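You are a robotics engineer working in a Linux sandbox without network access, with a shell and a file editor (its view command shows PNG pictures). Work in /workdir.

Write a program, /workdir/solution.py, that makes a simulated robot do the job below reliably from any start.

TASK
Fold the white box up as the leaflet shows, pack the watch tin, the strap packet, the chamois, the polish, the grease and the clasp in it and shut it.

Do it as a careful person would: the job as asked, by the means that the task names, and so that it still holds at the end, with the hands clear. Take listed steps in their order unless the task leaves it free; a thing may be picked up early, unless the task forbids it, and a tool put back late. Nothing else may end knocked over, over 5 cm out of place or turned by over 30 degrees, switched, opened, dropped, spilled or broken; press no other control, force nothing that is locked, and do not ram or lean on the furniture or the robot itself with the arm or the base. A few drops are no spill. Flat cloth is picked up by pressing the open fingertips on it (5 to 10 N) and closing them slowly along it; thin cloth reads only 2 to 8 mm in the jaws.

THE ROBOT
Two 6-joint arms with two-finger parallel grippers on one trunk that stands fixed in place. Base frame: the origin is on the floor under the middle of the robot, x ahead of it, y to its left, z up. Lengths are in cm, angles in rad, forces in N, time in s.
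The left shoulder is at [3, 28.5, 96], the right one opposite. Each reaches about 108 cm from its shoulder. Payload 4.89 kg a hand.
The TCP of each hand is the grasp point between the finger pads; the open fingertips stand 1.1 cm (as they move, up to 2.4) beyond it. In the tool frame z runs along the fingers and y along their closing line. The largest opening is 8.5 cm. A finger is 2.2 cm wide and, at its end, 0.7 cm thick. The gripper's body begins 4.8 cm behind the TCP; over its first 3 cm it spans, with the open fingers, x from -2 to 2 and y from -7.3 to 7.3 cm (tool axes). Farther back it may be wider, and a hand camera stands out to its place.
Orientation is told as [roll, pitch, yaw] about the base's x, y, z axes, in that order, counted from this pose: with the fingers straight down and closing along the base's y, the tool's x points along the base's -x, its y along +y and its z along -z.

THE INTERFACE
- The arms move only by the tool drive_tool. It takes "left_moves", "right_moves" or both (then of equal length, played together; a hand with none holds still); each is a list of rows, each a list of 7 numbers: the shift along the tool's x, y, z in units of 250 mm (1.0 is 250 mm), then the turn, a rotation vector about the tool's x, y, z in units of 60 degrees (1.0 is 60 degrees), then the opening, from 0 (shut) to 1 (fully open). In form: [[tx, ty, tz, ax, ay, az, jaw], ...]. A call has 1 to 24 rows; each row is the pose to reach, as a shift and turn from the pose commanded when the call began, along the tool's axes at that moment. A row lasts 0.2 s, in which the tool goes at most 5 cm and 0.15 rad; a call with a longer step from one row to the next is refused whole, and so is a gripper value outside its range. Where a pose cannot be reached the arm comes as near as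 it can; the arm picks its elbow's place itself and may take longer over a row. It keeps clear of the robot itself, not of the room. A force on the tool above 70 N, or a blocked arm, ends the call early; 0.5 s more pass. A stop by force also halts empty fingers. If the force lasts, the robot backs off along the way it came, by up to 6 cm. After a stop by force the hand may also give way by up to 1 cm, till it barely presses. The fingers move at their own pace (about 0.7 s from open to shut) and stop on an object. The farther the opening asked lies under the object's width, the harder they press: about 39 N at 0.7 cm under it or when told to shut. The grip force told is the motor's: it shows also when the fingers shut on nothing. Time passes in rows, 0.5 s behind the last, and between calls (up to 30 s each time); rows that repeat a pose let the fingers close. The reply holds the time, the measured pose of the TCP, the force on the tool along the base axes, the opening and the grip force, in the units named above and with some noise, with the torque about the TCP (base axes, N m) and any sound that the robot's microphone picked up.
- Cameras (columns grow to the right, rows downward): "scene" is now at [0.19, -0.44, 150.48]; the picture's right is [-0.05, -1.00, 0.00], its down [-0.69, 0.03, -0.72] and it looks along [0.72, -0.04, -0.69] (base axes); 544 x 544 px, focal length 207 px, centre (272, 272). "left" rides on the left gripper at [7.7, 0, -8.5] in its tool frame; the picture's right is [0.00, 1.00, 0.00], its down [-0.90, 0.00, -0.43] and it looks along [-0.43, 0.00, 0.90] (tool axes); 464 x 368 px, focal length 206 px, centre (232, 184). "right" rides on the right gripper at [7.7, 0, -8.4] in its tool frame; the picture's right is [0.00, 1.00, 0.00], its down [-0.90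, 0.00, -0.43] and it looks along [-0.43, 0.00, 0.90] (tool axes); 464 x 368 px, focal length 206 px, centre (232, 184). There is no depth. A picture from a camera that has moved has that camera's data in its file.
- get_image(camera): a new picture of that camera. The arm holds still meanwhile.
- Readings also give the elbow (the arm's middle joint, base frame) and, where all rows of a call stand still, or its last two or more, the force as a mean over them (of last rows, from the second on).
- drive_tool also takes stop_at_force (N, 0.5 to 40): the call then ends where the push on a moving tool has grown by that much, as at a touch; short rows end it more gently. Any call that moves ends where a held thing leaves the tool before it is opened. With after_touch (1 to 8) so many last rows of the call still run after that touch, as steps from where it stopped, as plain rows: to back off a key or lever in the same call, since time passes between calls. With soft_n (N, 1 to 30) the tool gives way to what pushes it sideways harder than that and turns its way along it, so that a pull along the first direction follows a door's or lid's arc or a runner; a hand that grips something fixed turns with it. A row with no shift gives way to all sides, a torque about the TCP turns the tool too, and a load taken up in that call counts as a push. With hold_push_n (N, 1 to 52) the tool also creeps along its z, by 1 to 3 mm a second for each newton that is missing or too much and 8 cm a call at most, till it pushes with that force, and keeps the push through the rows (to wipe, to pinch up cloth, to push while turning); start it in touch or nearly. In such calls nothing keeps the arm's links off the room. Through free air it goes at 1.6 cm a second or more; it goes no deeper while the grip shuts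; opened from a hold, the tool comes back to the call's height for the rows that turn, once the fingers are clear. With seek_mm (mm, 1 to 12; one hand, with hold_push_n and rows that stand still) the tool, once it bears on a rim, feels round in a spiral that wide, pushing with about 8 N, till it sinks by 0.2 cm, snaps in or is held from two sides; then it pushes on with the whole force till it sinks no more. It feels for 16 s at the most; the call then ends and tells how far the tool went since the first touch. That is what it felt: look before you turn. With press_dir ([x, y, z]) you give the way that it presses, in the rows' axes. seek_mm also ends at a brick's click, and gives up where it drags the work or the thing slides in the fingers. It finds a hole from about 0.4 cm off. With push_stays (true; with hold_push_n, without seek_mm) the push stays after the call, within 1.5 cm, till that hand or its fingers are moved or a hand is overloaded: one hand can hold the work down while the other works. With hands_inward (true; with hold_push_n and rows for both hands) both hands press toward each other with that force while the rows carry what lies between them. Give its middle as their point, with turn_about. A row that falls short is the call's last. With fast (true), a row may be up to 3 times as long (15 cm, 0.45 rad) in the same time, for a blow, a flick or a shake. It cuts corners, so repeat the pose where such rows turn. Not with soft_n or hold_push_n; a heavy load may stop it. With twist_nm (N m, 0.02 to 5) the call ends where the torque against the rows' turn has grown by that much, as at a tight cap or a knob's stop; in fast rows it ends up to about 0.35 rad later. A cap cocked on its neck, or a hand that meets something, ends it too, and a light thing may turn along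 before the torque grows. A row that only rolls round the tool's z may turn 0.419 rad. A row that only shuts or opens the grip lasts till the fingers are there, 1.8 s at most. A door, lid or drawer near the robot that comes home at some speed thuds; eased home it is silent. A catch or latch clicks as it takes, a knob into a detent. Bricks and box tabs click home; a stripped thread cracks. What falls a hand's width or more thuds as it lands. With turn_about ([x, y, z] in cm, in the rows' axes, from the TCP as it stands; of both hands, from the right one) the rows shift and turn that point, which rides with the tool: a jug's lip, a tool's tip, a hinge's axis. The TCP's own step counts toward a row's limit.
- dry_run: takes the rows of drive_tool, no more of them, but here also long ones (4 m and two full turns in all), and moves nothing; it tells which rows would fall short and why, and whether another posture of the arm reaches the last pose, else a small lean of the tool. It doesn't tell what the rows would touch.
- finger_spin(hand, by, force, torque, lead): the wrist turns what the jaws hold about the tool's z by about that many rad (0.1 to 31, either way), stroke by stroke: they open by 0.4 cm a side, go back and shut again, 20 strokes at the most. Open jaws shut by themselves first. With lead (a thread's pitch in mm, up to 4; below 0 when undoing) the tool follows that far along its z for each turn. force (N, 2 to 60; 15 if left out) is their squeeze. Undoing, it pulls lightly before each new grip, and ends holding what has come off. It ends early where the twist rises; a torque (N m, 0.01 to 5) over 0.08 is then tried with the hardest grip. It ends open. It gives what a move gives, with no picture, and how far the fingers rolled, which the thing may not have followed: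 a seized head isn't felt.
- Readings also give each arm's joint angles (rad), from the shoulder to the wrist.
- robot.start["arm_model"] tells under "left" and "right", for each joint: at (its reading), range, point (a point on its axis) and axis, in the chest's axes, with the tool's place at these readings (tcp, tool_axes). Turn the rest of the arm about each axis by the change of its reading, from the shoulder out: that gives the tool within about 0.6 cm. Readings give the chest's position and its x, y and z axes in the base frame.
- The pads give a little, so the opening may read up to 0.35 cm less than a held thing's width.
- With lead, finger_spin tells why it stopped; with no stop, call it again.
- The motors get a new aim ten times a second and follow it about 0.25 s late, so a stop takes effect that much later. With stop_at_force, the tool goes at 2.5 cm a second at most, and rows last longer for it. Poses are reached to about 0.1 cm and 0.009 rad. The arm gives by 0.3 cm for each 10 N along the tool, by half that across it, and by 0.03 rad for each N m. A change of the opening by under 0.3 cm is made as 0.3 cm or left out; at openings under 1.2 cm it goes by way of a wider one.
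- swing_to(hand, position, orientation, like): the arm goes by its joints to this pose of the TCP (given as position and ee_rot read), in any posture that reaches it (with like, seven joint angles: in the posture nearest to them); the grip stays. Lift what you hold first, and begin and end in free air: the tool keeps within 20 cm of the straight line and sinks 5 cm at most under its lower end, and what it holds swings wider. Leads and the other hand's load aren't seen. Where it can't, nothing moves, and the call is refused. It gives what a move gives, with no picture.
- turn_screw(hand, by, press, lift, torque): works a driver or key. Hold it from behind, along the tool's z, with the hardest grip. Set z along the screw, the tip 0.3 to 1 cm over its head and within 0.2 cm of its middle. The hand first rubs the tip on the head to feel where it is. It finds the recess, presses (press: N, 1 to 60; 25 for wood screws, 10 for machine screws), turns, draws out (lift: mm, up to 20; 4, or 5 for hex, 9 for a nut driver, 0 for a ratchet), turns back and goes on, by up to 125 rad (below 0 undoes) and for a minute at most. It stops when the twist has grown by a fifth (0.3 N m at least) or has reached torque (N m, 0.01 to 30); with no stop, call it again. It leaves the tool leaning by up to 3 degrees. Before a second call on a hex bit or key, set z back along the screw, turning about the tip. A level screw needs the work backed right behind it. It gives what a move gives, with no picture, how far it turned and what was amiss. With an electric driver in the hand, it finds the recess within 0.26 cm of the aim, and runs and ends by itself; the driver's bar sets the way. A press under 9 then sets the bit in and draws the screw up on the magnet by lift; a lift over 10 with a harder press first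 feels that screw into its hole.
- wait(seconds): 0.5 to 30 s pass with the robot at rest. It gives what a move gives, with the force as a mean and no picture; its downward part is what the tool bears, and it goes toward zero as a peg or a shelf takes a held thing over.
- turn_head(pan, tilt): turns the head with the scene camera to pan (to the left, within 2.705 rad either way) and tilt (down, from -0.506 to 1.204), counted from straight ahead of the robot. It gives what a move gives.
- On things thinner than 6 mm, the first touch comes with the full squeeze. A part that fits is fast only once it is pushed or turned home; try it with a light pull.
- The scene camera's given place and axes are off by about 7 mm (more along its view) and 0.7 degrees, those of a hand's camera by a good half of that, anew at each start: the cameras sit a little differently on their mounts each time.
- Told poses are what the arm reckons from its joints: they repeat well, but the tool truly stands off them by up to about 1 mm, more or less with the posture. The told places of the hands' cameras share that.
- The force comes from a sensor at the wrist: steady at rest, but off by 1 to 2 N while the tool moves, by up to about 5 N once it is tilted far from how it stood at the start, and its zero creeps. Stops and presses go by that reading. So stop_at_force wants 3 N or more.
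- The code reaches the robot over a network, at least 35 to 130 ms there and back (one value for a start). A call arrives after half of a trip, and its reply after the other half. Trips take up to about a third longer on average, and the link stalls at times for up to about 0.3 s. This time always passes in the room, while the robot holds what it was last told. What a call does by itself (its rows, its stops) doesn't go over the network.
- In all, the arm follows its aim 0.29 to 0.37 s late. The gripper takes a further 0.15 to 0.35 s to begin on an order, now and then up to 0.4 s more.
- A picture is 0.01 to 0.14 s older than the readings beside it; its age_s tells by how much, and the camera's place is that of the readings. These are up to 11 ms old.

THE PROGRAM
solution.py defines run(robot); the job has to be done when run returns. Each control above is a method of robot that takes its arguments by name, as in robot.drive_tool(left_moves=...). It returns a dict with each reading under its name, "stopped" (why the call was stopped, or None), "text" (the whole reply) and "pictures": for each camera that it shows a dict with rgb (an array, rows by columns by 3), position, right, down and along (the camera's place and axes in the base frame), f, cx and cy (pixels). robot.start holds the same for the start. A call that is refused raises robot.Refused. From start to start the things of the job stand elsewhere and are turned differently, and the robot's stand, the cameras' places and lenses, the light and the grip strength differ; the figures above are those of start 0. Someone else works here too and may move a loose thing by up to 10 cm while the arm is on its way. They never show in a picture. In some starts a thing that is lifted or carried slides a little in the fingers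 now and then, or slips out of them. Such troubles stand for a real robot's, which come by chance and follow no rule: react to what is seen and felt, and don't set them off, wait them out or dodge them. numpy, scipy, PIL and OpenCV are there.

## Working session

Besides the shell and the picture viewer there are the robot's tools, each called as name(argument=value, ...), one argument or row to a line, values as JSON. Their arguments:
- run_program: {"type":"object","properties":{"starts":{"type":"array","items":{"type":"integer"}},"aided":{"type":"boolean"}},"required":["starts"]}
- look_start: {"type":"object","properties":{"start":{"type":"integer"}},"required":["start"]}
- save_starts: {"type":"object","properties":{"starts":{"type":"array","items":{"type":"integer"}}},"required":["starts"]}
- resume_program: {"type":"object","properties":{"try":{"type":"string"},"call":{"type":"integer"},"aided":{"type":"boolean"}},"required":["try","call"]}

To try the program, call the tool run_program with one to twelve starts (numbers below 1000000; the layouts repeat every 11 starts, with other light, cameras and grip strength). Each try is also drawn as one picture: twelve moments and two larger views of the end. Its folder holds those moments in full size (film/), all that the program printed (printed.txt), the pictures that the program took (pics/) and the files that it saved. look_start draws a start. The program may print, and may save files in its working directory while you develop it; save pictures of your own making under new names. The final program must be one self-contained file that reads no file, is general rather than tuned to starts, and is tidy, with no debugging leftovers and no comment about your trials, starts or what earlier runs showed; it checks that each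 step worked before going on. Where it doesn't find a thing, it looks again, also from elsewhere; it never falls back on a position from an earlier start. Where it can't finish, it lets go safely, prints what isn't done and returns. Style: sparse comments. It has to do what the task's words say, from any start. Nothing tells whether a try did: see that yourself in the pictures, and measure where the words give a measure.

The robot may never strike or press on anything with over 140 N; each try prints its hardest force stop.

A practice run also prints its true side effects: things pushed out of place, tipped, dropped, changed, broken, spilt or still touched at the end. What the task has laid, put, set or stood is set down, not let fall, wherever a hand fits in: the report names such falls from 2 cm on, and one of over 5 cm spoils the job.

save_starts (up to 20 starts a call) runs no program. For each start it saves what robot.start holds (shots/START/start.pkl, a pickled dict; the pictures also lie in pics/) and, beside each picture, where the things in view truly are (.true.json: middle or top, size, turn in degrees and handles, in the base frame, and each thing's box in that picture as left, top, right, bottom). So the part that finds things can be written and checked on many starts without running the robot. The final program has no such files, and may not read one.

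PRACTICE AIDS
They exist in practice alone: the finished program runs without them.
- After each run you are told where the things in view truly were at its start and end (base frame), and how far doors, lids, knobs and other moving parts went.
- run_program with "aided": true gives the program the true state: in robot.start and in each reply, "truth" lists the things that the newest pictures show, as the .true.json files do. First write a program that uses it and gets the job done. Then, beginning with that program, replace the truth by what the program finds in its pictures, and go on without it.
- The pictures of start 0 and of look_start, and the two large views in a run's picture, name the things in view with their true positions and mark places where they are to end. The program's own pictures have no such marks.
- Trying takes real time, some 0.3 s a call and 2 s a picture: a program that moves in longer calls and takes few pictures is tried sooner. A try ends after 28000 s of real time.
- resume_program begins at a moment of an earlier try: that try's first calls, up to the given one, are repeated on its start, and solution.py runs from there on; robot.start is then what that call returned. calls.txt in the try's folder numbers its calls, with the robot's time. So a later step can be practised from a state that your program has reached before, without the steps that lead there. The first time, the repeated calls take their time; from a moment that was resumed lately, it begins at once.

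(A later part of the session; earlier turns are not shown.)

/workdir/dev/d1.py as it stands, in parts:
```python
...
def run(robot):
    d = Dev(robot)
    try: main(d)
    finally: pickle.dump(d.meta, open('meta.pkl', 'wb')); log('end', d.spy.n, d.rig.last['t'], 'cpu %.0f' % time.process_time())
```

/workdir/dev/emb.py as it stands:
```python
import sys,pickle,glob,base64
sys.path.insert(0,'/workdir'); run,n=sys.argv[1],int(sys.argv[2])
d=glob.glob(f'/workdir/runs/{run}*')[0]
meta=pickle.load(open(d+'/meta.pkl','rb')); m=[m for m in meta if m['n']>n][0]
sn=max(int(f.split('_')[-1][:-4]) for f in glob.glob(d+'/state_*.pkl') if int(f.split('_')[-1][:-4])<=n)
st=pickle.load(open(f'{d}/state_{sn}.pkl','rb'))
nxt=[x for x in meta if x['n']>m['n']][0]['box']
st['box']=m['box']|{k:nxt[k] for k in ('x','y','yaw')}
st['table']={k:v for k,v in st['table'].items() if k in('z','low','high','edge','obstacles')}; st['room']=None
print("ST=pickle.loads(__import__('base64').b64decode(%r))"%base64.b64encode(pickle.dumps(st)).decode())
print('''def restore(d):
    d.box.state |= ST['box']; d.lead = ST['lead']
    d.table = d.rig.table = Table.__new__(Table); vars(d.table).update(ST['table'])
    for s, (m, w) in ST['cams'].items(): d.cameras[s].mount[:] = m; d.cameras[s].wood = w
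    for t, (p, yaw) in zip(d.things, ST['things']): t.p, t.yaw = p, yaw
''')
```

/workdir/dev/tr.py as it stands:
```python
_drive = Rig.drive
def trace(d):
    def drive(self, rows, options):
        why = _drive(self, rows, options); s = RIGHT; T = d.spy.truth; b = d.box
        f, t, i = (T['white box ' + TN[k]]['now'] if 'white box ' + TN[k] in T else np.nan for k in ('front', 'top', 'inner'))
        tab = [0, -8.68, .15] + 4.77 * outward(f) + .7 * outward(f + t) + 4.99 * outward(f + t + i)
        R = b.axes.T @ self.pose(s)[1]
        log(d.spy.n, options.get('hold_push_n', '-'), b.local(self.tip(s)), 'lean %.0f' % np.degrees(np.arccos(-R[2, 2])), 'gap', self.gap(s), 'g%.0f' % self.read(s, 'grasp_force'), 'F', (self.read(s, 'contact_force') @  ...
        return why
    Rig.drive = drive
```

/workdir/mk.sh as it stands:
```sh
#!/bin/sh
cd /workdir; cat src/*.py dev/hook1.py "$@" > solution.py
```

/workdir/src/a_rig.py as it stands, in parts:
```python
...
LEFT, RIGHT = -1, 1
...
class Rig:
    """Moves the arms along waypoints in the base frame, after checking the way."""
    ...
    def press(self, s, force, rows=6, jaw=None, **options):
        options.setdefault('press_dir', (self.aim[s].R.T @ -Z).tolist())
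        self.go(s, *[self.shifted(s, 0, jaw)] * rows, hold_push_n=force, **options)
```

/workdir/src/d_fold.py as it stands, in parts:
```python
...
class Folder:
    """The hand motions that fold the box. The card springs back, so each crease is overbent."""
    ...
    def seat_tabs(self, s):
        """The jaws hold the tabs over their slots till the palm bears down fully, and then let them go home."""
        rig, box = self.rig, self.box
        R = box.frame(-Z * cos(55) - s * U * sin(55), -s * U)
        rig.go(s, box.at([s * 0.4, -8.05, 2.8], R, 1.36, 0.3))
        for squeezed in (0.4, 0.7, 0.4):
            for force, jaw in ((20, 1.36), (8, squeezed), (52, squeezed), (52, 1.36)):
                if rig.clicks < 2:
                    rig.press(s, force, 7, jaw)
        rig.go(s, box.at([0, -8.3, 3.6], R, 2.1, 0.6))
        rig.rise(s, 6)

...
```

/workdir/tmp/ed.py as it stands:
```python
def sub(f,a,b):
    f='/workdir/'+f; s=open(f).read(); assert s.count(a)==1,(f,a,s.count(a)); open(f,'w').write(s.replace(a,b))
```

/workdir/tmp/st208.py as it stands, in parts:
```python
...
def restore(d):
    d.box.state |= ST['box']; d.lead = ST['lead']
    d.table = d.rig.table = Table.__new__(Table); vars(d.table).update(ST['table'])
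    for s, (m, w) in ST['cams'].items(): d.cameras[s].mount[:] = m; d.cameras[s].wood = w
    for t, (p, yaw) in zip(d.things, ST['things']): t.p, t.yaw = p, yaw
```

run_program(
  starts=[203,208,210,211,212,213],
  aided=true,
)

```text
start 203: the program ran to its end; ended at 348 s after 178 calls; force stops 0; side effects: none; picture: runs/059_start203/film.png
truly, at the start (base frame, cm): white box middle [78.4, 0.1, 74.1], turned -14.0 degrees; watch tin middle [94.3, -27.8, 75.1], turned -13.0 degrees; white box inside top [78.5, 0.3, 74.3], turned -14.0 degrees; strap packet middle [79.2, -29.9, 74.9], turned 124.0 degrees; chamois middle [92.4, 44.6, 74.8], turned 43.0 degrees; polish middle [69.9, -30.1, 74.9], turned -115.0 degrees; grease middle [100.0, 31.4, 74.9], turned -34.0 degrees; clasp middle [67.0, 23.3, 74.8], turned 156.0 degrees; white box left front ear middle [63.5, -7.6, 74.1], turned to -0.0 degrees (shut 90.0, open 0.0); white box left lid wing middle [72.7, 24.3, 74.1], turned to 0.0 degrees (shut 90.0, open 0.0); white box inner wall middle [74.3, -15.8, 74.1], turned to -0.0 degrees (shut 90.0, open 0.0); white box left back ear middle [69.0, 13.9, 74.1], turned to 0.0 degrees (shut 90.0, open 0.0); white box wall top middle [75.0, -13.2, 74.1], turned to -0.0 degrees (shut 90.0, open 0.0); white box front wall middle [75.7, -10.6, 74.1], turned to -0.0 degrees (shut 90.0, open 0.0); white box left side middle [66.3, 3.3, 74.1], turned to 0.0 degrees (shut 90.0, open 0.0); white box lid middle [83.8, 21.1, 74.1], turned to 0.0 degrees (shut 90.0, open 0.0)
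truly, at the end (base frame, cm): white box middle [67.6, 0.1, 74.1], turned -91.0 degrees; watch tin middle [94.3, -27.8, 75.1], turned -13.0 degrees; white box inside top [67.7, 0.1, 74.3], turned -91.0 degrees; strap packet middle [79.2, -29.9, 74.9], turned 124.0 degrees; chamois middle [92.4, 44.6, 74.8], turned 43.0 degrees; polish middle [69.9, -30.1, 74.9], turned -115.0 degrees; grease middle [82.7, 41.0, 74.9], turned -28.0 degrees; clasp middle [69.6, 41.0, 74.8], turned 172.0 degrees; white box right side middle [67.5, -10.0, 76.6], turned to 89.5 degrees (shut 90.0, open 0.0); white box right back ear middle [75.9, -7.4, 76.6], turned to 88.8 degrees (shut 90.0, open 0.0); white box wall top middle [59.2, 0.2, 78.9], turned to 92.1 degrees (shut 90.0, open 0.0); white box right front ear middle [59.2, -7.0, 76.6], turned to 89.6 degrees (shut 90.0, open 0.0); white box inner wall middle [59.6, 0.2, 76.6], turned to 87.1 degrees (shut 90.0, open 0.0); white box front wall middle [58.9, 0.2, 76.6], turned to 89.4 degrees (shut 90.0, open 0.0); white box back wall middle [78.6, 0.0, 74.2], turned to 0.0 degrees (shut 90.0, open 0.0); white box left back ear middle [76.0, 7.4, 76.5], turned to 88.7 degrees (shut 90.0, open 0.0)
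truly, parts that move: white box left front ear turns from 90 (shut) to 0 (open) degrees: -0 at the start, -40.3 to 155.1 on the way, 89.6 at the end; white box left lid wing turns from 90 (shut) to 0 (open) degrees: 0 at the start, 0 to 0 on the way, 0 at the end; white box inner wall turns from 90 (shut) to 0 (open) degrees: -0 at the start, -0 to 110.3 on the way, 87.1 at the end; white box left back ear turns from 90 (shut) to 0 (open) degrees: 0 at the start, -40.3 to 168.3 on the way, 88.7 at the end; white box wall top turns from 90 (shut) to 0 (open) degrees: -0 at the start, -0 to 92.1 on the way, 92.1 at the end; white box front wall turns from 90 (shut) to 0 (open) degrees: -0 at the start, -0.3 to 90.5 on the way, 89.4 at the end; white box left side turns from 90 (shut) to 0 (open) degrees: 0 at the start, 0 to 151.3 on the way, 91.6 at the end; white box lid turns from 90 (shut) to 0 (open) degrees: 0 at the start, 0 to 0.1 on the way, -0 at the end
The box is folded, packed and shut.

start 208: the program ran to its end; ended at 398 s after 205 calls; force stops 0; side effects: none; picture: runs/059_start208/film.png
truly, at the start (base frame, cm): white box middle [75.4, -19.4, 74.1], turned -17.0 degrees; watch tin middle [67.9, -44.4, 75.1], turned -146.0 degrees; white box inside top [75.4, -19.2, 74.3], turned -17.0 degrees; strap packet middle [72.5, -56.9, 74.9], turned -100.0 degrees; chamois middle [88.2, 30.7, 74.8], turned -138.0 degrees; polish middle [65.2, -55.4, 74.9], turned -154.0 degrees; grease middle [76.2, 19.5, 74.9], turned -161.0 degrees; clasp middle [64.4, 3.2, 74.8], turned 140.0 degrees; white box left lid wing middle [70.6, 4.9, 74.1], turned to 0.0 degrees (shut 90.0, open 0.0); white box left back ear middle [66.5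, -5.3, 74.1], turned to 0.0 degrees (shut 90.0, open 0.0); white box lid middle [81.6, 1.3, 74.1], turned to 0.0 degrees (shut 90.0, open 0.0); white box lid flap middle [84.4, 11.0, 74.1], turned to 0.0 degrees (shut 90.0, open 0.0); white box back wall middle [78.6, -8.8, 74.1], turned to -0.0 degrees (shut 90.0, open 0.0); white box left front ear middle [60.2, -26.6, 74.1], turned to -0.0 degrees (shut 90.0, open 0.0); white box left side middle [63.4, -15.8, 74.1], turned to 0.0 degrees (shut 90.0, open 0.0); white box inner wall middle [70.7, -35.2, 74.1], turned to -0.0 degrees (shut 90.0, open 0.0)
truly, at the end (base frame, cm): white box middle [63.0, 0.3, 74.1], turned -90.0 degrees; watch tin middle [81.5, -47.1, 75.1], turned -149.0 degrees; white box inside top [63.1, 0.3, 74.3], turned -90.0 degrees; strap packet middle [72.5, -56.9, 74.9], turned -100.0 degrees; chamois middle [88.2, 30.7, 74.8], turned -138.0 degrees; polish middle [65.2, -55.4, 74.9], turned -154.0 degrees; grease middle [76.1, 24.0, 74.9], turned -162.0 degrees; clasp middle [64.9, 24.4, 74.8], turned 159.0 degrees; white box right side middle [63.0, -9.8, 76.6], turned to 89.4 degrees (shut 90.0, open 0.0); white box right back ear middle [71.3, -7.1, 76.6], turned to 90.2 degrees (shut 90.0, open 0.0); white box wall top middle [54.6, 0.3, 78.9], turned to 91.1 degrees (shut 90.0, open 0.0); white box right front ear middle [54.7, -6.9, 76.6], turned to 89.6 degrees (shut 90.0, open 0.0); white box inner wall middle [55.0, 0.3, 76.6], turned to 88.0 degrees (shut 90.0, open 0.0); white box front wall middle [54.3, 0.3, 76.6], turned to 89.4 degrees (shut 90.0, open 0.0); white box back wall middle [74.1, 0.4, 74.2], turned to 0.0 degrees (shut 90.0, open 0.0); white box left back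 ear middle [71.3, 7.8, 76.5], turned to 89.9 degrees (shut 90.0, open 0.0)
truly, parts that move: white box left lid wing turns from 90 (shut) to 0 (open) degrees: 0 at the start, 0 to 0 on the way, 0 at the end; white box left back ear turns from 90 (shut) to 0 (open) degrees: 0 at the start, -45 to 168.6 on the way, 89.9 at the end; white box lid turns from 90 (shut) to 0 (open) degrees: 0 at the start, -0.1 to 0.3 on the way, -0 at the end; white box lid flap turns from 90 (shut) to 0 (open) degrees: 0 at the start, 0 to 0 on the way, 0 at the end; white box back wall turns from 90 (shut) to 0 (open) degrees: -0 at the start, -0.3 to 0.1 on the way, 0 at the end; white box left front ear turns from 90 (shut) to 0 (open) degrees: -0 at the start, -45 to 155.4 on the way, 89.6 at the end; white box left side turns from 90 (shut) to 0 (open) degrees: 0 at the start, 0 to 152.5 on the way, 91.6 at the end; white box inner wall turns from 90 (shut) to 0 (open) degrees: -0 at the start, -0 to 110.4 on the way, 88 at the end
Trying to set the watch tin aside: stopped in row 7 (right hand): the held thing left the tool; the commanded pose is now the measured one.
The box is folded, packed and shut.

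start 210: the program ran to its end; ended at 366 s after 173 calls; force stops 0; side effects: none; picture: runs/059_start210/film.png
truly, at the start (base frame, cm): white box middle [79.3, -3.1, 74.1], turned -17.0 degrees; watch tin middle [102.9, -35.8, 75.1], turned 122.0 degrees; white box inside top [79.4, -2.9, 74.3], turned -17.0 degrees; strap packet middle [63.5, -35.0, 74.9], turned -87.0 degrees; chamois middle [91.0, 44.4, 74.8], turned -1.0 degrees; polish middle [84.2, -29.7, 74.9], turned -79.0 degrees; grease middle [97.3, 32.4, 74.9], turned -74.0 degrees; clasp middle [81.0, 41.1, 74.8], turned 172.0 degrees; white box inner wall middle [74.5, -18.9, 74.1], turned to -0.0 degrees (shut 90.0, open 0.0); white box wall top middle [75.3, -16.3, 74.1], turned to -0.0 degrees (shut 90.0, open 0.0); white box front wall middle [76.1, -13.7, 74.1], turned to -0.0 degrees (shut 90.0, open 0.0); white box left front ear middle [64.1, -10.2, 74.1], turned to -0.0 degrees (shut 90.0, open 0.0); white box left lid wing middle [74.6, 21.2, 74.1], turned to 0.0 degrees (shut 90.0, open 0.0); white box left back ear middle [70.5, 11.1, 74.1], turned to 0.0 degrees (shut 90.0, open 0.0); white box right front ear middle [88.1, -17.5, 74.1], turned to -0.0 degrees (shut 90.0, open 0.0); white box left side middle [67.3, 0.5, 74.1], turned to 0.0 degrees (shut 90.0, open 0.0)
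truly, at the end (base frame, cm): white box middle [63.0, -0.3, 74.2], turned -90.0 degrees; watch tin middle [102.9, -35.8, 75.1], turned 122.0 degrees; white box inside top [63.2, -0.3, 74.3], turned -90.0 degrees; strap packet middle [63.5, -35.0, 74.9], turned -87.0 degrees; chamois middle [91.0, 44.4, 74.8], turned -1.0 degrees; polish middle [84.2, -29.7, 74.9], turned -79.0 degrees; grease middle [97.3, 32.4, 74.9], turned -74.0 degrees; clasp middle [81.0, 41.1, 74.8], turned 172.0 degrees; white box right side middle [63.0, -10.9, 76.5], turned to 79.3 degrees (shut 90.0, open 0.0); white box left side middle [63.0, 10.4, 76.5], turned to 79.1 degrees (shut 90.0, open 0.0); white box right front ear middle [54.4, -8.0, 77.0], turned to 85.5 degrees (shut 90.0, open 0.0); white box left front ear middle [54.5, 7.5, 77.1], turned to 85.4 degrees (shut 90.0, open 0.0); white box right back ear middle [71.3, -8.2, 77.0], turned to 89.0 degrees (shut 90.0, open 0.0); white box left back ear middle [71.4, 7.7, 77.0], turned to 88.8 degrees (shut 90.0, open 0.0); white box inner wall middle [53.6, -0.2, 79.4], turned to 64.5 degrees (shut 90.0, open 0.0); white box right lid wing middle [84.9, -11.9, 74.2], turned to 0.2 degrees (shut 90.0, open 0.0)
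truly, parts that move: white box inner wall turns from 90 (shut) to 0 (open) degrees: -0 at the start, -0 to 109 on the way, 64.5 at the end; white box wall top turns from 90 (shut) to 0 (open) degrees: -0 at the start, -0 to 78.6 on the way, 44.3 at the end; white box front wall turns from 90 (shut) to 0 (open) degrees: -0 at the start, -0 to 90.5 on the way, 51.4 at the end; white box left front ear turns from 90 (shut) to 0 (open) degrees: -0 at the start, -43.8 to 155.6 on the way, 85.4 at the end; white box left lid wing turns from 90 (shut) to 0 (open) degrees: 0 at the start, 0 to 0 on the way, 0 at the end; white box left back ear turns from 90 (shut) to 0 (open) degrees: 0 at the start, -43.7 to 168.2 on the way, 88.8 at the end; white box right front ear turns from 90 (shut) to 0 (open) degrees: -0 at the start, -43.2 to 156.3 on the way, 85.5 at the end; white box left side turns from 90 (shut) to 0 (open) degrees: 0 at the start, 0 to 152.2 on the way, 79.1 at the end
Trying to roll the front wall over and lock it: the front stands at 52 degrees.
Not done: roll the front wall over and lock it

start 211: the program ran to its end; ended at 361 s after 179 calls; force stops 0; side effects: none; picture: runs/059_start211/film.png
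truly, at the start (base frame, cm): white box middle [82.4, -6.3, 74.1], turned 31.0 degrees; watch tin middle [78.4, -31.2, 75.1], turned -5.0 degrees; white box inside top [82.3, -6.2, 74.3], turned 31.0 degrees; strap packet middle [79.3, -42.6, 74.9], turned -50.0 degrees; chamois middle [72.8, 32.1, 74.8], turned -79.0 degrees; polish middle [90.6, -36.3, 74.9], turned 71.0 degrees; grease middle [82.8, 50.7, 74.9], turned -53.0 degrees; clasp middle [78.2, 39.6, 74.8], turned -70.0 degrees; white box lid flap middle [66.3, 21.0, 74.1], turned to 0.0 degrees (shut 90.0, open 0.0); white box left front ear middle [77.3, -22.4, 74.1], turned to -0.0 degrees (shut 90.0, open 0.0); white box left side middle [71.6, -12.7, 74.1], turned to 0.0 degrees (shut 90.0, open 0.0); white box lid middle [71.4, 12.3, 74.1], turned to -0.0 degrees (shut 90.0, open 0.0); white box front wall middle [88.0, -15.8, 74.1], turned to -0.0 degrees (shut 90.0, open 0.0); white box right lid wing middle [81.2, 18.5, 74.1], turned to 0.0 degrees (shut 90.0, open 0.0); white box wall top middle [89.4, -18.2, 74.1], turned to -0.0 degrees (shut 90.0, open 0.0); white box left lid wing middle [61.3, 6.7, 74.1], turned to 0.0 degrees (shut 90.0, open 0.0)
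truly, at the end (base frame, cm): white box middle [68.2, 0.0, 74.1], turned -89.0 degrees; watch tin middle [70.5, -45.5, 75.1], turned -16.0 degrees; white box inside top [68.4, 0.0, 74.3], turned -89.0 degrees; strap packet middle [79.3, -42.6, 74.9], turned -50.0 degrees; chamois middle [86.4, 33.9, 74.8], turned -76.0 degrees; polish middle [90.6, -36.3, 74.9], turned 71.0 degrees; grease middle [82.8, 50.7, 74.9], turned -53.0 degrees; clasp middle [78.2, 39.6, 74.8], turned -70.0 degrees; white box right side middle [68.4, -10.1, 76.6], turned to 89.5 degrees (shut 90.0, open 0.0); white box right back ear middle [76.7, -7.3, 76.6], turned to 90.0 degrees (shut 90.0, open 0.0); white box right front ear middle [60.0, -7.3, 76.6], turned to 89.6 degrees (shut 90.0, open 0.0); white box wall top middle [59.9, -0.1, 78.9], turned to 92.1 degrees (shut 90.0, open 0.0); white box inner wall middle [60.3, 0.0, 76.6], turned to 87.0 degrees (shut 90.0, open 0.0); white box front wall middle [59.6, -0.1, 76.6], turned to 89.4 degrees (shut 90.0, open 0.0); white box back wall middle [79.3, 0.2, 74.2], turned to 0.0 degrees (shut 90.0, open 0.0); white box left back ear middle [76.5, 7.5, 76.5], turned to 89.2 degrees (shut 90.0, open 0.0)
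truly, parts that move: white box lid flap turns from 90 (shut) to 0 (open) degrees: 0 at the start, 0 to 0 on the way, 0 at the end; white box left front ear turns from 90 (shut) to 0 (open) degrees: -0 at the start, -40.2 to 156.8 on the way, 89.6 at the end; white box left side turns from 90 (shut) to 0 (open) degrees: 0 at the start, 0 to 151.2 on the way, 91.6 at the end; white box lid turns from 90 (shut) to 0 (open) degrees: -0 at the start, -0 to 0.1 on the way, -0 at the end; white box front wall turns from 90 (shut) to 0 (open) degrees: -0 at the start, -0 to 90.5 on the way, 89.4 at the end; white box right lid wing turns from 90 (shut) to 0 (open) degrees: 0 at the start, 0 to 0 on the way, 0 at the end; white box wall top turns from 90 (shut) to 0 (open) degrees: -0 at the start, -0 to 92.1 on the way, 92.1 at the end; white box left lid wing turns from 90 (shut) to 0 (open) degrees: 0 at the start, 0 to 0 on the way, 0 at the end
The box is folded, packed and shut.

start 212: the program ran to its end; ended at 357 s after 179 calls; force stops 0; side effects: none; picture: runs/059_start212/film.png
truly, at the start (base frame, cm): white box middle [79.3, -10.2, 74.1], turned 12.0 degrees; watch tin middle [97.5, -44.2, 75.1], turned -96.0 degrees; white box inside top [79.3, -10.0, 74.3], turned 12.0 degrees; strap packet middle [82.0, -37.4, 74.9], turned 64.0 degrees; chamois middle [95.8, 23.7, 74.8], turned -155.0 degrees; polish middle [62.0, -10.2, 74.9], turned -176.0 degrees; grease middle [76.6, 43.3, 74.9], turned 162.0 degrees; clasp middle [75.6, 29.5, 74.8], turned -126.0 degrees; white box lid flap middle [72.9, 20.9, 74.1], turned to 0.0 degrees (shut 90.0, open 0.0); white box left front ear middle [69.4, -23.7, 74.1], turned to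 -0.0 degrees (shut 90.0, open 0.0); white box left side middle [67.0, -12.7, 74.1], turned to 0.0 degrees (shut 90.0, open 0.0); white box lid middle [74.9, 11.0, 74.1], turned to 0.0 degrees (shut 90.0, open 0.0); white box left lid wing middle [63.5, 8.9, 74.1], turned to 0.0 degrees (shut 90.0, open 0.0); white box wall top middle [82.2, -23.7, 74.1], turned to -0.0 degrees (shut 90.0, open 0.0); white box front wall middle [81.6, -21.0, 74.1], turned to -0.0 degrees (shut 90.0, open 0.0); white box inner wall middle [82.7, -26.3, 74.1], turned to -0.0 degrees (shut 90.0, open 0.0)
truly, at the end (base frame, cm): white box middle [63.1, 0.2, 74.2], turned -90.0 degrees; watch tin middle [97.5, -44.2, 75.1], turned -96.0 degrees; white box inside top [63.2, 0.2, 74.3], turned -90.0 degrees; strap packet middle [82.0, -37.4, 74.9], turned 64.0 degrees; chamois middle [95.8, 23.7, 74.8], turned -155.0 degrees; polish middle [65.5, -37.9, 74.9], turned 159.0 degrees; grease middle [76.6, 43.3, 74.9], turned 162.0 degrees; clasp middle [76.0, 31.0, 74.8], turned -125.0 degrees; white box right side middle [63.1, -9.9, 76.6], turned to 89.5 degrees (shut 90.0, open 0.0); white box right back ear middle [71.5, -7.2, 76.6], turned to 88.5 degrees (shut 90.0, open 0.0); white box wall top middle [54.7, 0.2, 78.9], turned to 91.9 degrees (shut 90.0, open 0.0); white box right front ear middle [54.8, -7.1, 76.6], turned to 89.6 degrees (shut 90.0, open 0.0); white box inner wall middle [55.1, 0.2, 76.6], turned to 87.2 degrees (shut 90.0, open 0.0); white box front wall middle [54.4, 0.2, 76.6], turned to 89.4 degrees (shut 90.0, open 0.0); white box back wall middle [74.1, 0.3, 74.2], turned to 0.0 degrees (shut 90.0, open 0.0); white box left back ear middle [71.2, 7.7, 76.5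], turned to 93.0 degrees (shut 90.0, open 0.0)
truly, parts that move: white box lid flap turns from 90 (shut) to 0 (open) degrees: 0 at the start, 0 to 0 on the way, 0 at the end; white box left front ear turns from 90 (shut) to 0 (open) degrees: -0 at the start, -45.6 to 154.7 on the way, 89.6 at the end; white box left side turns from 90 (shut) to 0 (open) degrees: 0 at the start, 0 to 152.7 on the way, 91.6 at the end; white box lid turns from 90 (shut) to 0 (open) degrees: 0 at the start, -0.1 to 0.3 on the way, -0 at the end; white box left lid wing turns from 90 (shut) to 0 (open) degrees: 0 at the start, 0 to 0 on the way, 0 at the end; white box wall top turns from 90 (shut) to 0 (open) degrees: -0 at the start, -0 to 91.9 on the way, 91.9 at the end; white box front wall turns from 90 (shut) to 0 (open) degrees: -0 at the start, -0.3 to 90.5 on the way, 89.4 at the end; white box inner wall turns from 90 (shut) to 0 (open) degrees: -0 at the start, -0 to 110.3 on the way, 87.2 at the end
The box is folded, packed and shut.

start 213: the program ran to its end; ended at 375 s after 180 calls; force stops 0; side effects: none; picture: runs/059_start213/film.png
truly, at the start (base frame, cm): white box middle [80.7, -9.0, 74.1], turned -11.0 degrees; watch tin middle [93.6, -30.7, 75.1], turned 118.0 degrees; white box inside top [80.7, -8.9, 74.3], turned -11.0 degrees; strap packet middle [76.3, -36.2, 74.9], turned 7.0 degrees; chamois middle [92.9, 36.3, 74.8], turned -180.0 degrees; polish middle [91.5, -42.2, 74.9], turned 163.0 degrees; grease middle [70.0, 37.4, 74.9], turned -24.0 degrees; clasp middle [66.6, 12.9, 74.8], turned -37.0 degrees; white box left front ear middle [66.2, -17.7, 74.1], turned to -0.0 degrees (shut 90.0, open 0.0); white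 box left lid wing middle [73.5, 14.7, 74.1], turned to 0.0 degrees (shut 90.0, open 0.0); white box left back ear middle [70.5, 4.2, 74.1], turned to 0.0 degrees (shut 90.0, open 0.0); white box inner wall middle [77.5, -25.2, 74.1], turned to -0.0 degrees (shut 90.0, open 0.0); white box wall top middle [78.0, -22.6, 74.1], turned to -0.0 degrees (shut 90.0, open 0.0); white box front wall middle [78.5, -19.9, 74.1], turned to -0.0 degrees (shut 90.0, open 0.0); white box left side middle [68.3, -6.6, 74.1], turned to 0.0 degrees (shut 90.0, open 0.0); white box lid middle [84.8, 12.2, 74.1], turned to 0.0 degrees (shut 90.0, open 0.0)
truly, at the end (base frame, cm): white box middle [63.2, 0.0, 74.1], turned -90.0 degrees; watch tin middle [81.1, -44.4, 75.1], turned 108.0 degrees; white box inside top [63.4, 0.0, 74.3], turned -90.0 degrees; strap packet middle [76.3, -36.2, 74.9], turned 7.0 degrees; chamois middle [92.9, 36.3, 74.8], turned -180.0 degrees; polish middle [91.5, -42.2, 74.9], turned 163.0 degrees; grease middle [70.0, 37.4, 74.9], turned -24.0 degrees; clasp middle [77.4, 32.5, 74.8], turned -18.0 degrees; white box right side middle [63.2, -10.2, 76.6], turned to 89.5 degrees (shut 90.0, open 0.0); white box right back ear middle [71.6, -7.4, 76.6], turned to 88.8 degrees (shut 90.0, open 0.0); white box right front ear middle [54.9, -7.2, 76.6], turned to 89.6 degrees (shut 90.0, open 0.0); white box wall top middle [54.8, 0.0, 78.9], turned to 92.1 degrees (shut 90.0, open 0.0); white box inner wall middle [55.2, 0.0, 76.6], turned to 87.1 degrees (shut 90.0, open 0.0); white box front wall middle [54.5, 0.0, 76.6], turned to 89.4 degrees (shut 90.0, open 0.0); white box back wall middle [74.3, 0.0, 74.2], turned to 0.0 degrees (shut 90.0, open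 0.0); white box left back ear middle [71.5, 7.4, 76.5], turned to 89.8 degrees (shut 90.0, open 0.0)
truly, parts that move: white box left front ear turns from 90 (shut) to 0 (open) degrees: -0 at the start, -50.4 to 158.3 on the way, 89.6 at the end; white box left lid wing turns from 90 (shut) to 0 (open) degrees: 0 at the start, 0 to 0 on the way, 0 at the end; white box left back ear turns from 90 (shut) to 0 (open) degrees: 0 at the start, -50.4 to 167.3 on the way, 89.8 at the end; white box inner wall turns from 90 (shut) to 0 (open) degrees: -0 at the start, -0 to 110.3 on the way, 87.1 at the end; white box wall top turns from 90 (shut) to 0 (open) degrees: -0 at the start, -0 to 92.1 on the way, 92.1 at the end; white box front wall turns from 90 (shut) to 0 (open) degrees: -0 at the start, -0 to 90.5 on the way, 89.4 at the end; white box left side turns from 90 (shut) to 0 (open) degrees: 0 at the start, 0 to 154 on the way, 91.6 at the end; white box lid turns from 90 (shut) to 0 (open) degrees: 0 at the start, 0 to 0.2 on the way, -0 at the end
The box is folded, packed and shut.
```

```bash
cd /workdir; for r in runs/059*; do echo $r; sed -n '/== roll/,$p' $r/log.txt | grep "tab \|heard" | sed 's/  */ /g; s/\[ /[/g; s/ M \[[^]]*\]//; s/lean //' | cut -c1-120 | head -n -2 | tail -n +2; done
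```

```text
runs/059_start203
168 20 [0.5 -7.96 1.72] 54 gap 1.4 g0 F [2. 2. 20.] 89.4 70.8 103.3 tab [-7.51 0.2 ]
169 8 [0.5 -8.13 1.74] 54 gap 0.91 g29 F [3. 0. 6.] 90.0 69.8 110.3 tab [-8.03 0.17]
170 52 [0.5 -8.09 1.73] 54 gap 0.96 g30 F [1. -7. 50.] 89.9 70.9 109.2 tab [-8.03 0.16]
 heard: click, click
171 52 [0.63 -7.89 1.25] 52 gap 1.33 g1 F [2. -1. 54.] 90.5 91.9 87.2 tab [-7.9 -0.1]
runs/059_start208
195 20 [0.49 -7.99 1.74] 54 gap 1.4 g1 F [-1. 1. 18.] 89.4 70.8 103.2 tab [-7.5 0.2]
196 8 [0.47 -8.18 1.77] 54 gap 0.92 g31 F [-1. 1. 9.] 90.0 69.7 110.4 tab [-8.03 0.17]
197 52 [0.45 -8.17 1.75] 54 gap 0.96 g31 F [-2. -5. 50.] 89.9 70.7 109.4 tab [-8.03 0.16]
 heard: click, click
198 52 [0.61 -7.94 1.25] 52 gap 1.36 g0 F [-3. -0. 53.] 90.5 90.9 88.2 tab [-7.9 -0.09]
runs/059_start210
153 20 [0.51 -7.96 1.75] 54 gap 1.48 g3 F [-1. 1. 18.] 89.2 72.4 99.9 tab [-7.34 0.21]
154 8 [0.46 -8.1 1.73] 54 gap 1.16 g16 F [-0. 1. 9.] 89.7 69.8 107.6 tab [-7.8 0.18]
155 52 [0.5 -8.12 1.64] 53 gap 1.13 g16 F [1. -4. 50.] 89.7 70.0 107.8 tab [-7.83 0.18]
156 52 [0.59 -7.95 1.41] 52 gap 1.39 g0 F [1. -7. 52.] 89.8 70.1 107.6 tab [-7.82 0.18]
157 20 [0.5 -8.02 1.67] 54 gap 1.39 g0 F [-1. -2. 21.] 89.7 70.0 107.6 tab [-7.81 0.18]
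158 8 [0.48 -8.08 1.73] 54 gap 1.07 g12 F [-0. -2. 10.] 89.8 69.7 108.0 tab [-7.82 0.18]
159 52 [0.5 -8.08 1.59] 53 gap 1.07 g13 F [-2. -4. 51.] 89.8 70.0 107.9 tab [-7.84 0.18]
160 52 [0.6 -7.97 1.43] 52 gap 1.39 g0 F [-2. -6. 51.] 89.8 70.0 107.8 tab [-7.83 0.18]
161 20 [0.5 -8.01 1.69] 54 gap 1.39 g0 F [-2. -2. 21.] 89.7 70.0 107.8 tab [-7.83 0.18]
162 8 [0.49 -8.08 1.75] 54 gap 1.04 g13 F [-1. -3. 9.] 89.9 69.5 109.0 tab [-7.89 0.18]
163 52 [0.54 -8.08 1.61] 53 gap 1.04 g13 F [-2. -8. 52.] 89.9 69.6 108.9 tab [-7.89 0.18]
164 52 [0.65 -7.9 1.41] 52 gap 1.36 g0 F [-2. -8. 51.] 89.9 69.7 108.8 tab [-7.89 0.18]
runs/059_start211
169 20 [0.51 -7.87 1.84] 54 gap 1.44 g3 F [0. 1. 20.] 89.3 71.6 101.6 tab [-7.43 0.2 ]
170 8 [0.51 -8.08 1.83] 54 gap 0.91 g17 F [1. 1. 7.] 90.0 69.8 110.3 tab [-8.03 0.17]
171 52 [0.51 -8.06 1.8 ] 54 gap 0.96 g17 F [0. -5. 51.] 89.8 72.1 108.0 tab [-8.02 0.15]
 heard: click, click
172 52 [0.61 -7.82 1.33] 52 gap 1.37 g0 F [1. -2. 51.] 90.5 92.0 87.1 tab [-7.9 -0.1]
runs/059_start212
169 20 [0.47 -7.95 1.72] 54 gap 1.36 g1 F [-1. -1. 19.] 89.5 70.3 104.4 tab [-7.56 0.2 ]
170 8 [0.49 -8.1 1.74] 54 gap 0.93 g19 F [0. -4. 10.] 90.0 69.7 110.3 tab [-8.02 0.17]
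171 52 [0.45 -8.07 1.68] 54 gap 0.96 g19 F [1. -10. 51.] 89.9 72.1 108.1 tab [-8.03 0.15]
 heard: click, click
172 52 [0.58 -7.86 1.21] 52 gap 1.36 g0 F [-0. -6. 51.] 90.5 91.8 87.4 tab [-7.91 -0.1 ]
runs/059_start213
170 20 [0.52 -7.99 1.72] 54 gap 1.39 g2 F [3. -0. 19.] 89.4 71.0 102.8 tab [-7.48 0.2 ]
171 8 [0.49 -8.2 1.7 ] 54 gap 0.92 g17 F [3. 1. 8.] 90.0 69.8 110.3 tab [-8.03 0.17]
172 52 [0.48 -8.19 1.63] 54 gap 0.95 g18 F [2. -5. 51.] 89.8 72.3 107.8 tab [-8.02 0.15]
 heard: click, click
173 52 [0.58 -7.96 1.23] 52 gap 1.33 g0 F [1. 0. 53.] 90.5 91.8 87.3 tab [-7.9 -0.1]
```

```bash
cd /workdir; cat > dev/m_seat.py <<'E'
def main(d):
    restore(d); trace(d); rig = d.rig; s = RIGHT; box = d.box
    rig.aim[s] = rig.aim[s]._replace(jaw=1.36)
    for f, j in ((1, 1.36), (1, 0.4), (1, 0), (52, 0), (52, 1.36)):
        if rig.clicks: return
        rig.press(s, f, 7, j)
E
python3 dev/emb.py 059_start210 129 > tmp/st.py; grep " look" runs/059_start210/log.txt | tail -2 | cut -c1-60;  ./mk.sh dev/d1.py tmp/st.py dev/tr.py dev/m_seat.py; grep -h "^    grip" runs/055_start210/log.txt | head -4
```

```text
 look 137 over_tray q 0.78 63.0 -0.3 270.0 err [ 0.19 -0.12 
 look 171 over_tray q 0.88 62.9 -0.5 269.9 err [ 0.16 -0.08 
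    grip 5.31 17.7
    grip 5.31 17.9
    grip 5.31 17.9
    grip 2.73 22.2
```

resume_program(
  try="059_start210",
  call=153,
  aided=true,
)

```text
start 210: the program ran to its end; ended at 336 s after 5 calls; force stops 0; side effects: post box is still touched; post box front is still touched; post box roll is still touched; post box left side is still touched; picture: runs/060_start210/film.png
truly, at the start (base frame, cm): white box middle [79.3, -3.1, 74.1], turned -17.0 degrees; watch tin middle [102.9, -35.8, 75.1], turned 122.0 degrees; white box inside top [79.4, -2.9, 74.3], turned -17.0 degrees; strap packet middle [63.5, -35.0, 74.9], turned -87.0 degrees; chamois middle [91.0, 44.4, 74.8], turned -1.0 degrees; polish middle [84.2, -29.7, 74.9], turned -79.0 degrees; grease middle [97.3, 32.4, 74.9], turned -74.0 degrees; clasp middle [81.0, 41.1, 74.8], turned 172.0 degrees; white box inner wall middle [74.5, -18.9, 74.1], turned to -0.0 degrees (shut 90.0, open 0.0); white box wall top middle [75.3, -16.3, 74.1], turned to -0.0 degrees (shut 90.0, open 0.0); white box front wall middle [76.1, -13.7, 74.1], turned to -0.0 degrees (shut 90.0, open 0.0); white box left front ear middle [64.1, -10.2, 74.1], turned to -0.0 degrees (shut 90.0, open 0.0); white box left lid wing middle [74.6, 21.2, 74.1], turned to 0.0 degrees (shut 90.0, open 0.0); white box left back ear middle [70.5, 11.1, 74.1], turned to 0.0 degrees (shut 90.0, open 0.0); white box right front ear middle [88.1, -17.5, 74.1], turned to -0.0 degrees (shut 90.0, open 0.0); white box left side middle [67.3, 0.5, 74.1], turned to 0.0 degrees (shut 90.0, open 0.0)
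truly, at the end (base frame, cm): white box middle [63.2, -0.3, 74.1], turned -90.0 degrees; watch tin middle [102.9, -35.8, 75.1], turned 122.0 degrees; white box inside top [63.4, -0.3, 74.3], turned -90.0 degrees; strap packet middle [63.5, -35.0, 74.9], turned -87.0 degrees; chamois middle [91.0, 44.4, 74.8], turned -1.0 degrees; polish middle [84.2, -29.7, 74.9], turned -79.0 degrees; grease middle [97.3, 32.4, 74.9], turned -74.0 degrees; clasp middle [81.0, 41.1, 74.8], turned 172.0 degrees; white box inner wall middle [55.3, -0.3, 76.6], turned to 87.2 degrees (shut 90.0, open 0.0); white box front wall middle [54.6, -0.3, 76.6], turned to 90.5 degrees (shut 90.0, open 0.0); white box wall top middle [54.9, -0.3, 78.9], turned to 92.0 degrees (shut 90.0, open 0.0); white box left back ear middle [71.6, 7.0, 76.5], turned to 88.8 degrees (shut 90.0, open 0.0); white box right front ear middle [54.8, -7.5, 76.6], turned to 90.0 degrees (shut 90.0, open 0.0); white box left side middle [63.3, 9.8, 76.6], turned to 91.6 degrees (shut 90.0, open 0.0); white box back wall middle [74.3, -0.4, 74.2], turned to -0.0 degrees (shut 90.0, open 0.0); white box left front ear middle [55.0, 6.9, 76.5], turned to 90.7 degrees (shut 90.0, open 0.0)
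truly, parts that move: white box inner wall turns from 90 (shut) to 0 (open) degrees: -0 at the start, -0 to 110.8 on the way, 87.2 at the end; white box wall top turns from 90 (shut) to 0 (open) degrees: -0 at the start, -0 to 92 on the way, 92 at the end; white box front wall turns from 90 (shut) to 0 (open) degrees: -0 at the start, -0 to 90.5 on the way, 90.5 at the end; white box left front ear turns from 90 (shut) to 0 (open) degrees: -0 at the start, -43.8 to 155.6 on the way, 90.7 at the end; white box left lid wing turns from 90 (shut) to 0 (open) degrees: 0 at the start, 0 to 0 on the way, 0 at the end; white box left back ear turns from 90 (shut) to 0 (open) degrees: 0 at the start, -43.7 to 168.2 on the way, 88.8 at the end; white box right front ear turns from 90 (shut) to 0 (open) degrees: -0 at the start, -43.2 to 156.3 on the way, 90 at the end; white box left side turns from 90 (shut) to 0 (open) degrees: 0 at the start, 0 to 152.2 on the way, 91.6 at the end
```

```bash
cd /workdir; sed 's/  */ /g; s/\[ /[/g; s/ M \[[^]]*\]//' $(ls -d runs/* | tail -1)/log.txt | cut -c1-130
```

```text
1 1 [0.47 -8. 1.88] lean 55 gap 1.51 g3 F [-0. 3. -1.] 89.2 72.3 100.1 tab [-7.35 0.21]
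2 1 [0.48 -8.16 1.91] lean 55 gap 0.93 g19 F [-0. -4. 1.] 90.0 69.3 110.7 tab [-8.03 0.18]
3 1 [0.48 -8.15 1.91] lean 55 gap 0.93 g20 F [0. -4. 1.] 90.0 69.3 110.8 tab [-8.03 0.18]
4 52 [0.51 -8.11 1.68] lean 54 gap 0.96 g20 F [1. -12. 51.] 89.9 72.1 108.0 tab [-8.02 0.15]
 heard: click, click
5 52 [0.65 -7.9 1.26] lean 52 gap 1.36 g0 F [0. -6. 50.] 90.5 92.0 87.2 tab [-7.91 -0.1 ]
end 5 336.1 cpu 1
```

```bash
cd /workdir; python3 - <<'E'
import sys; sys.path.insert(0,'tmp')
from ed import sub
sub('src/d_fold.py',"""        for squeezed in (0.4, 0.7, 0.4):
            for force, jaw in ((20, 1.36), (8, squeezed), (52, squeezed), (52, 1.36)):
                if rig.clicks < 2:
                    rig.press(s, force, 7, jaw)
""","""        for force, jaw in ((20, 1.36), (2, 0), (52, 0), (52, 1.36)) * 3:
            if rig.clicks < 2:
                rig.press(s, force, 7, jaw)
""")
E
cat > dev/m_all.py <<'E'
def main(d):
    seat = Folder.seat_tabs
    def seat2(self, s):
        trace(d)
        try: seat(self, s)
        finally: Rig.drive = _drive
    Folder.seat_tabs = seat2
    d.run()
E
./mk.sh dev/d1.py dev/tr.py dev/m_all.py; python3 dev/fake.py 2 | tail -2
```

```text
The box is folded, packed and shut.
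t 619.2 calls 262 cpu 10
```

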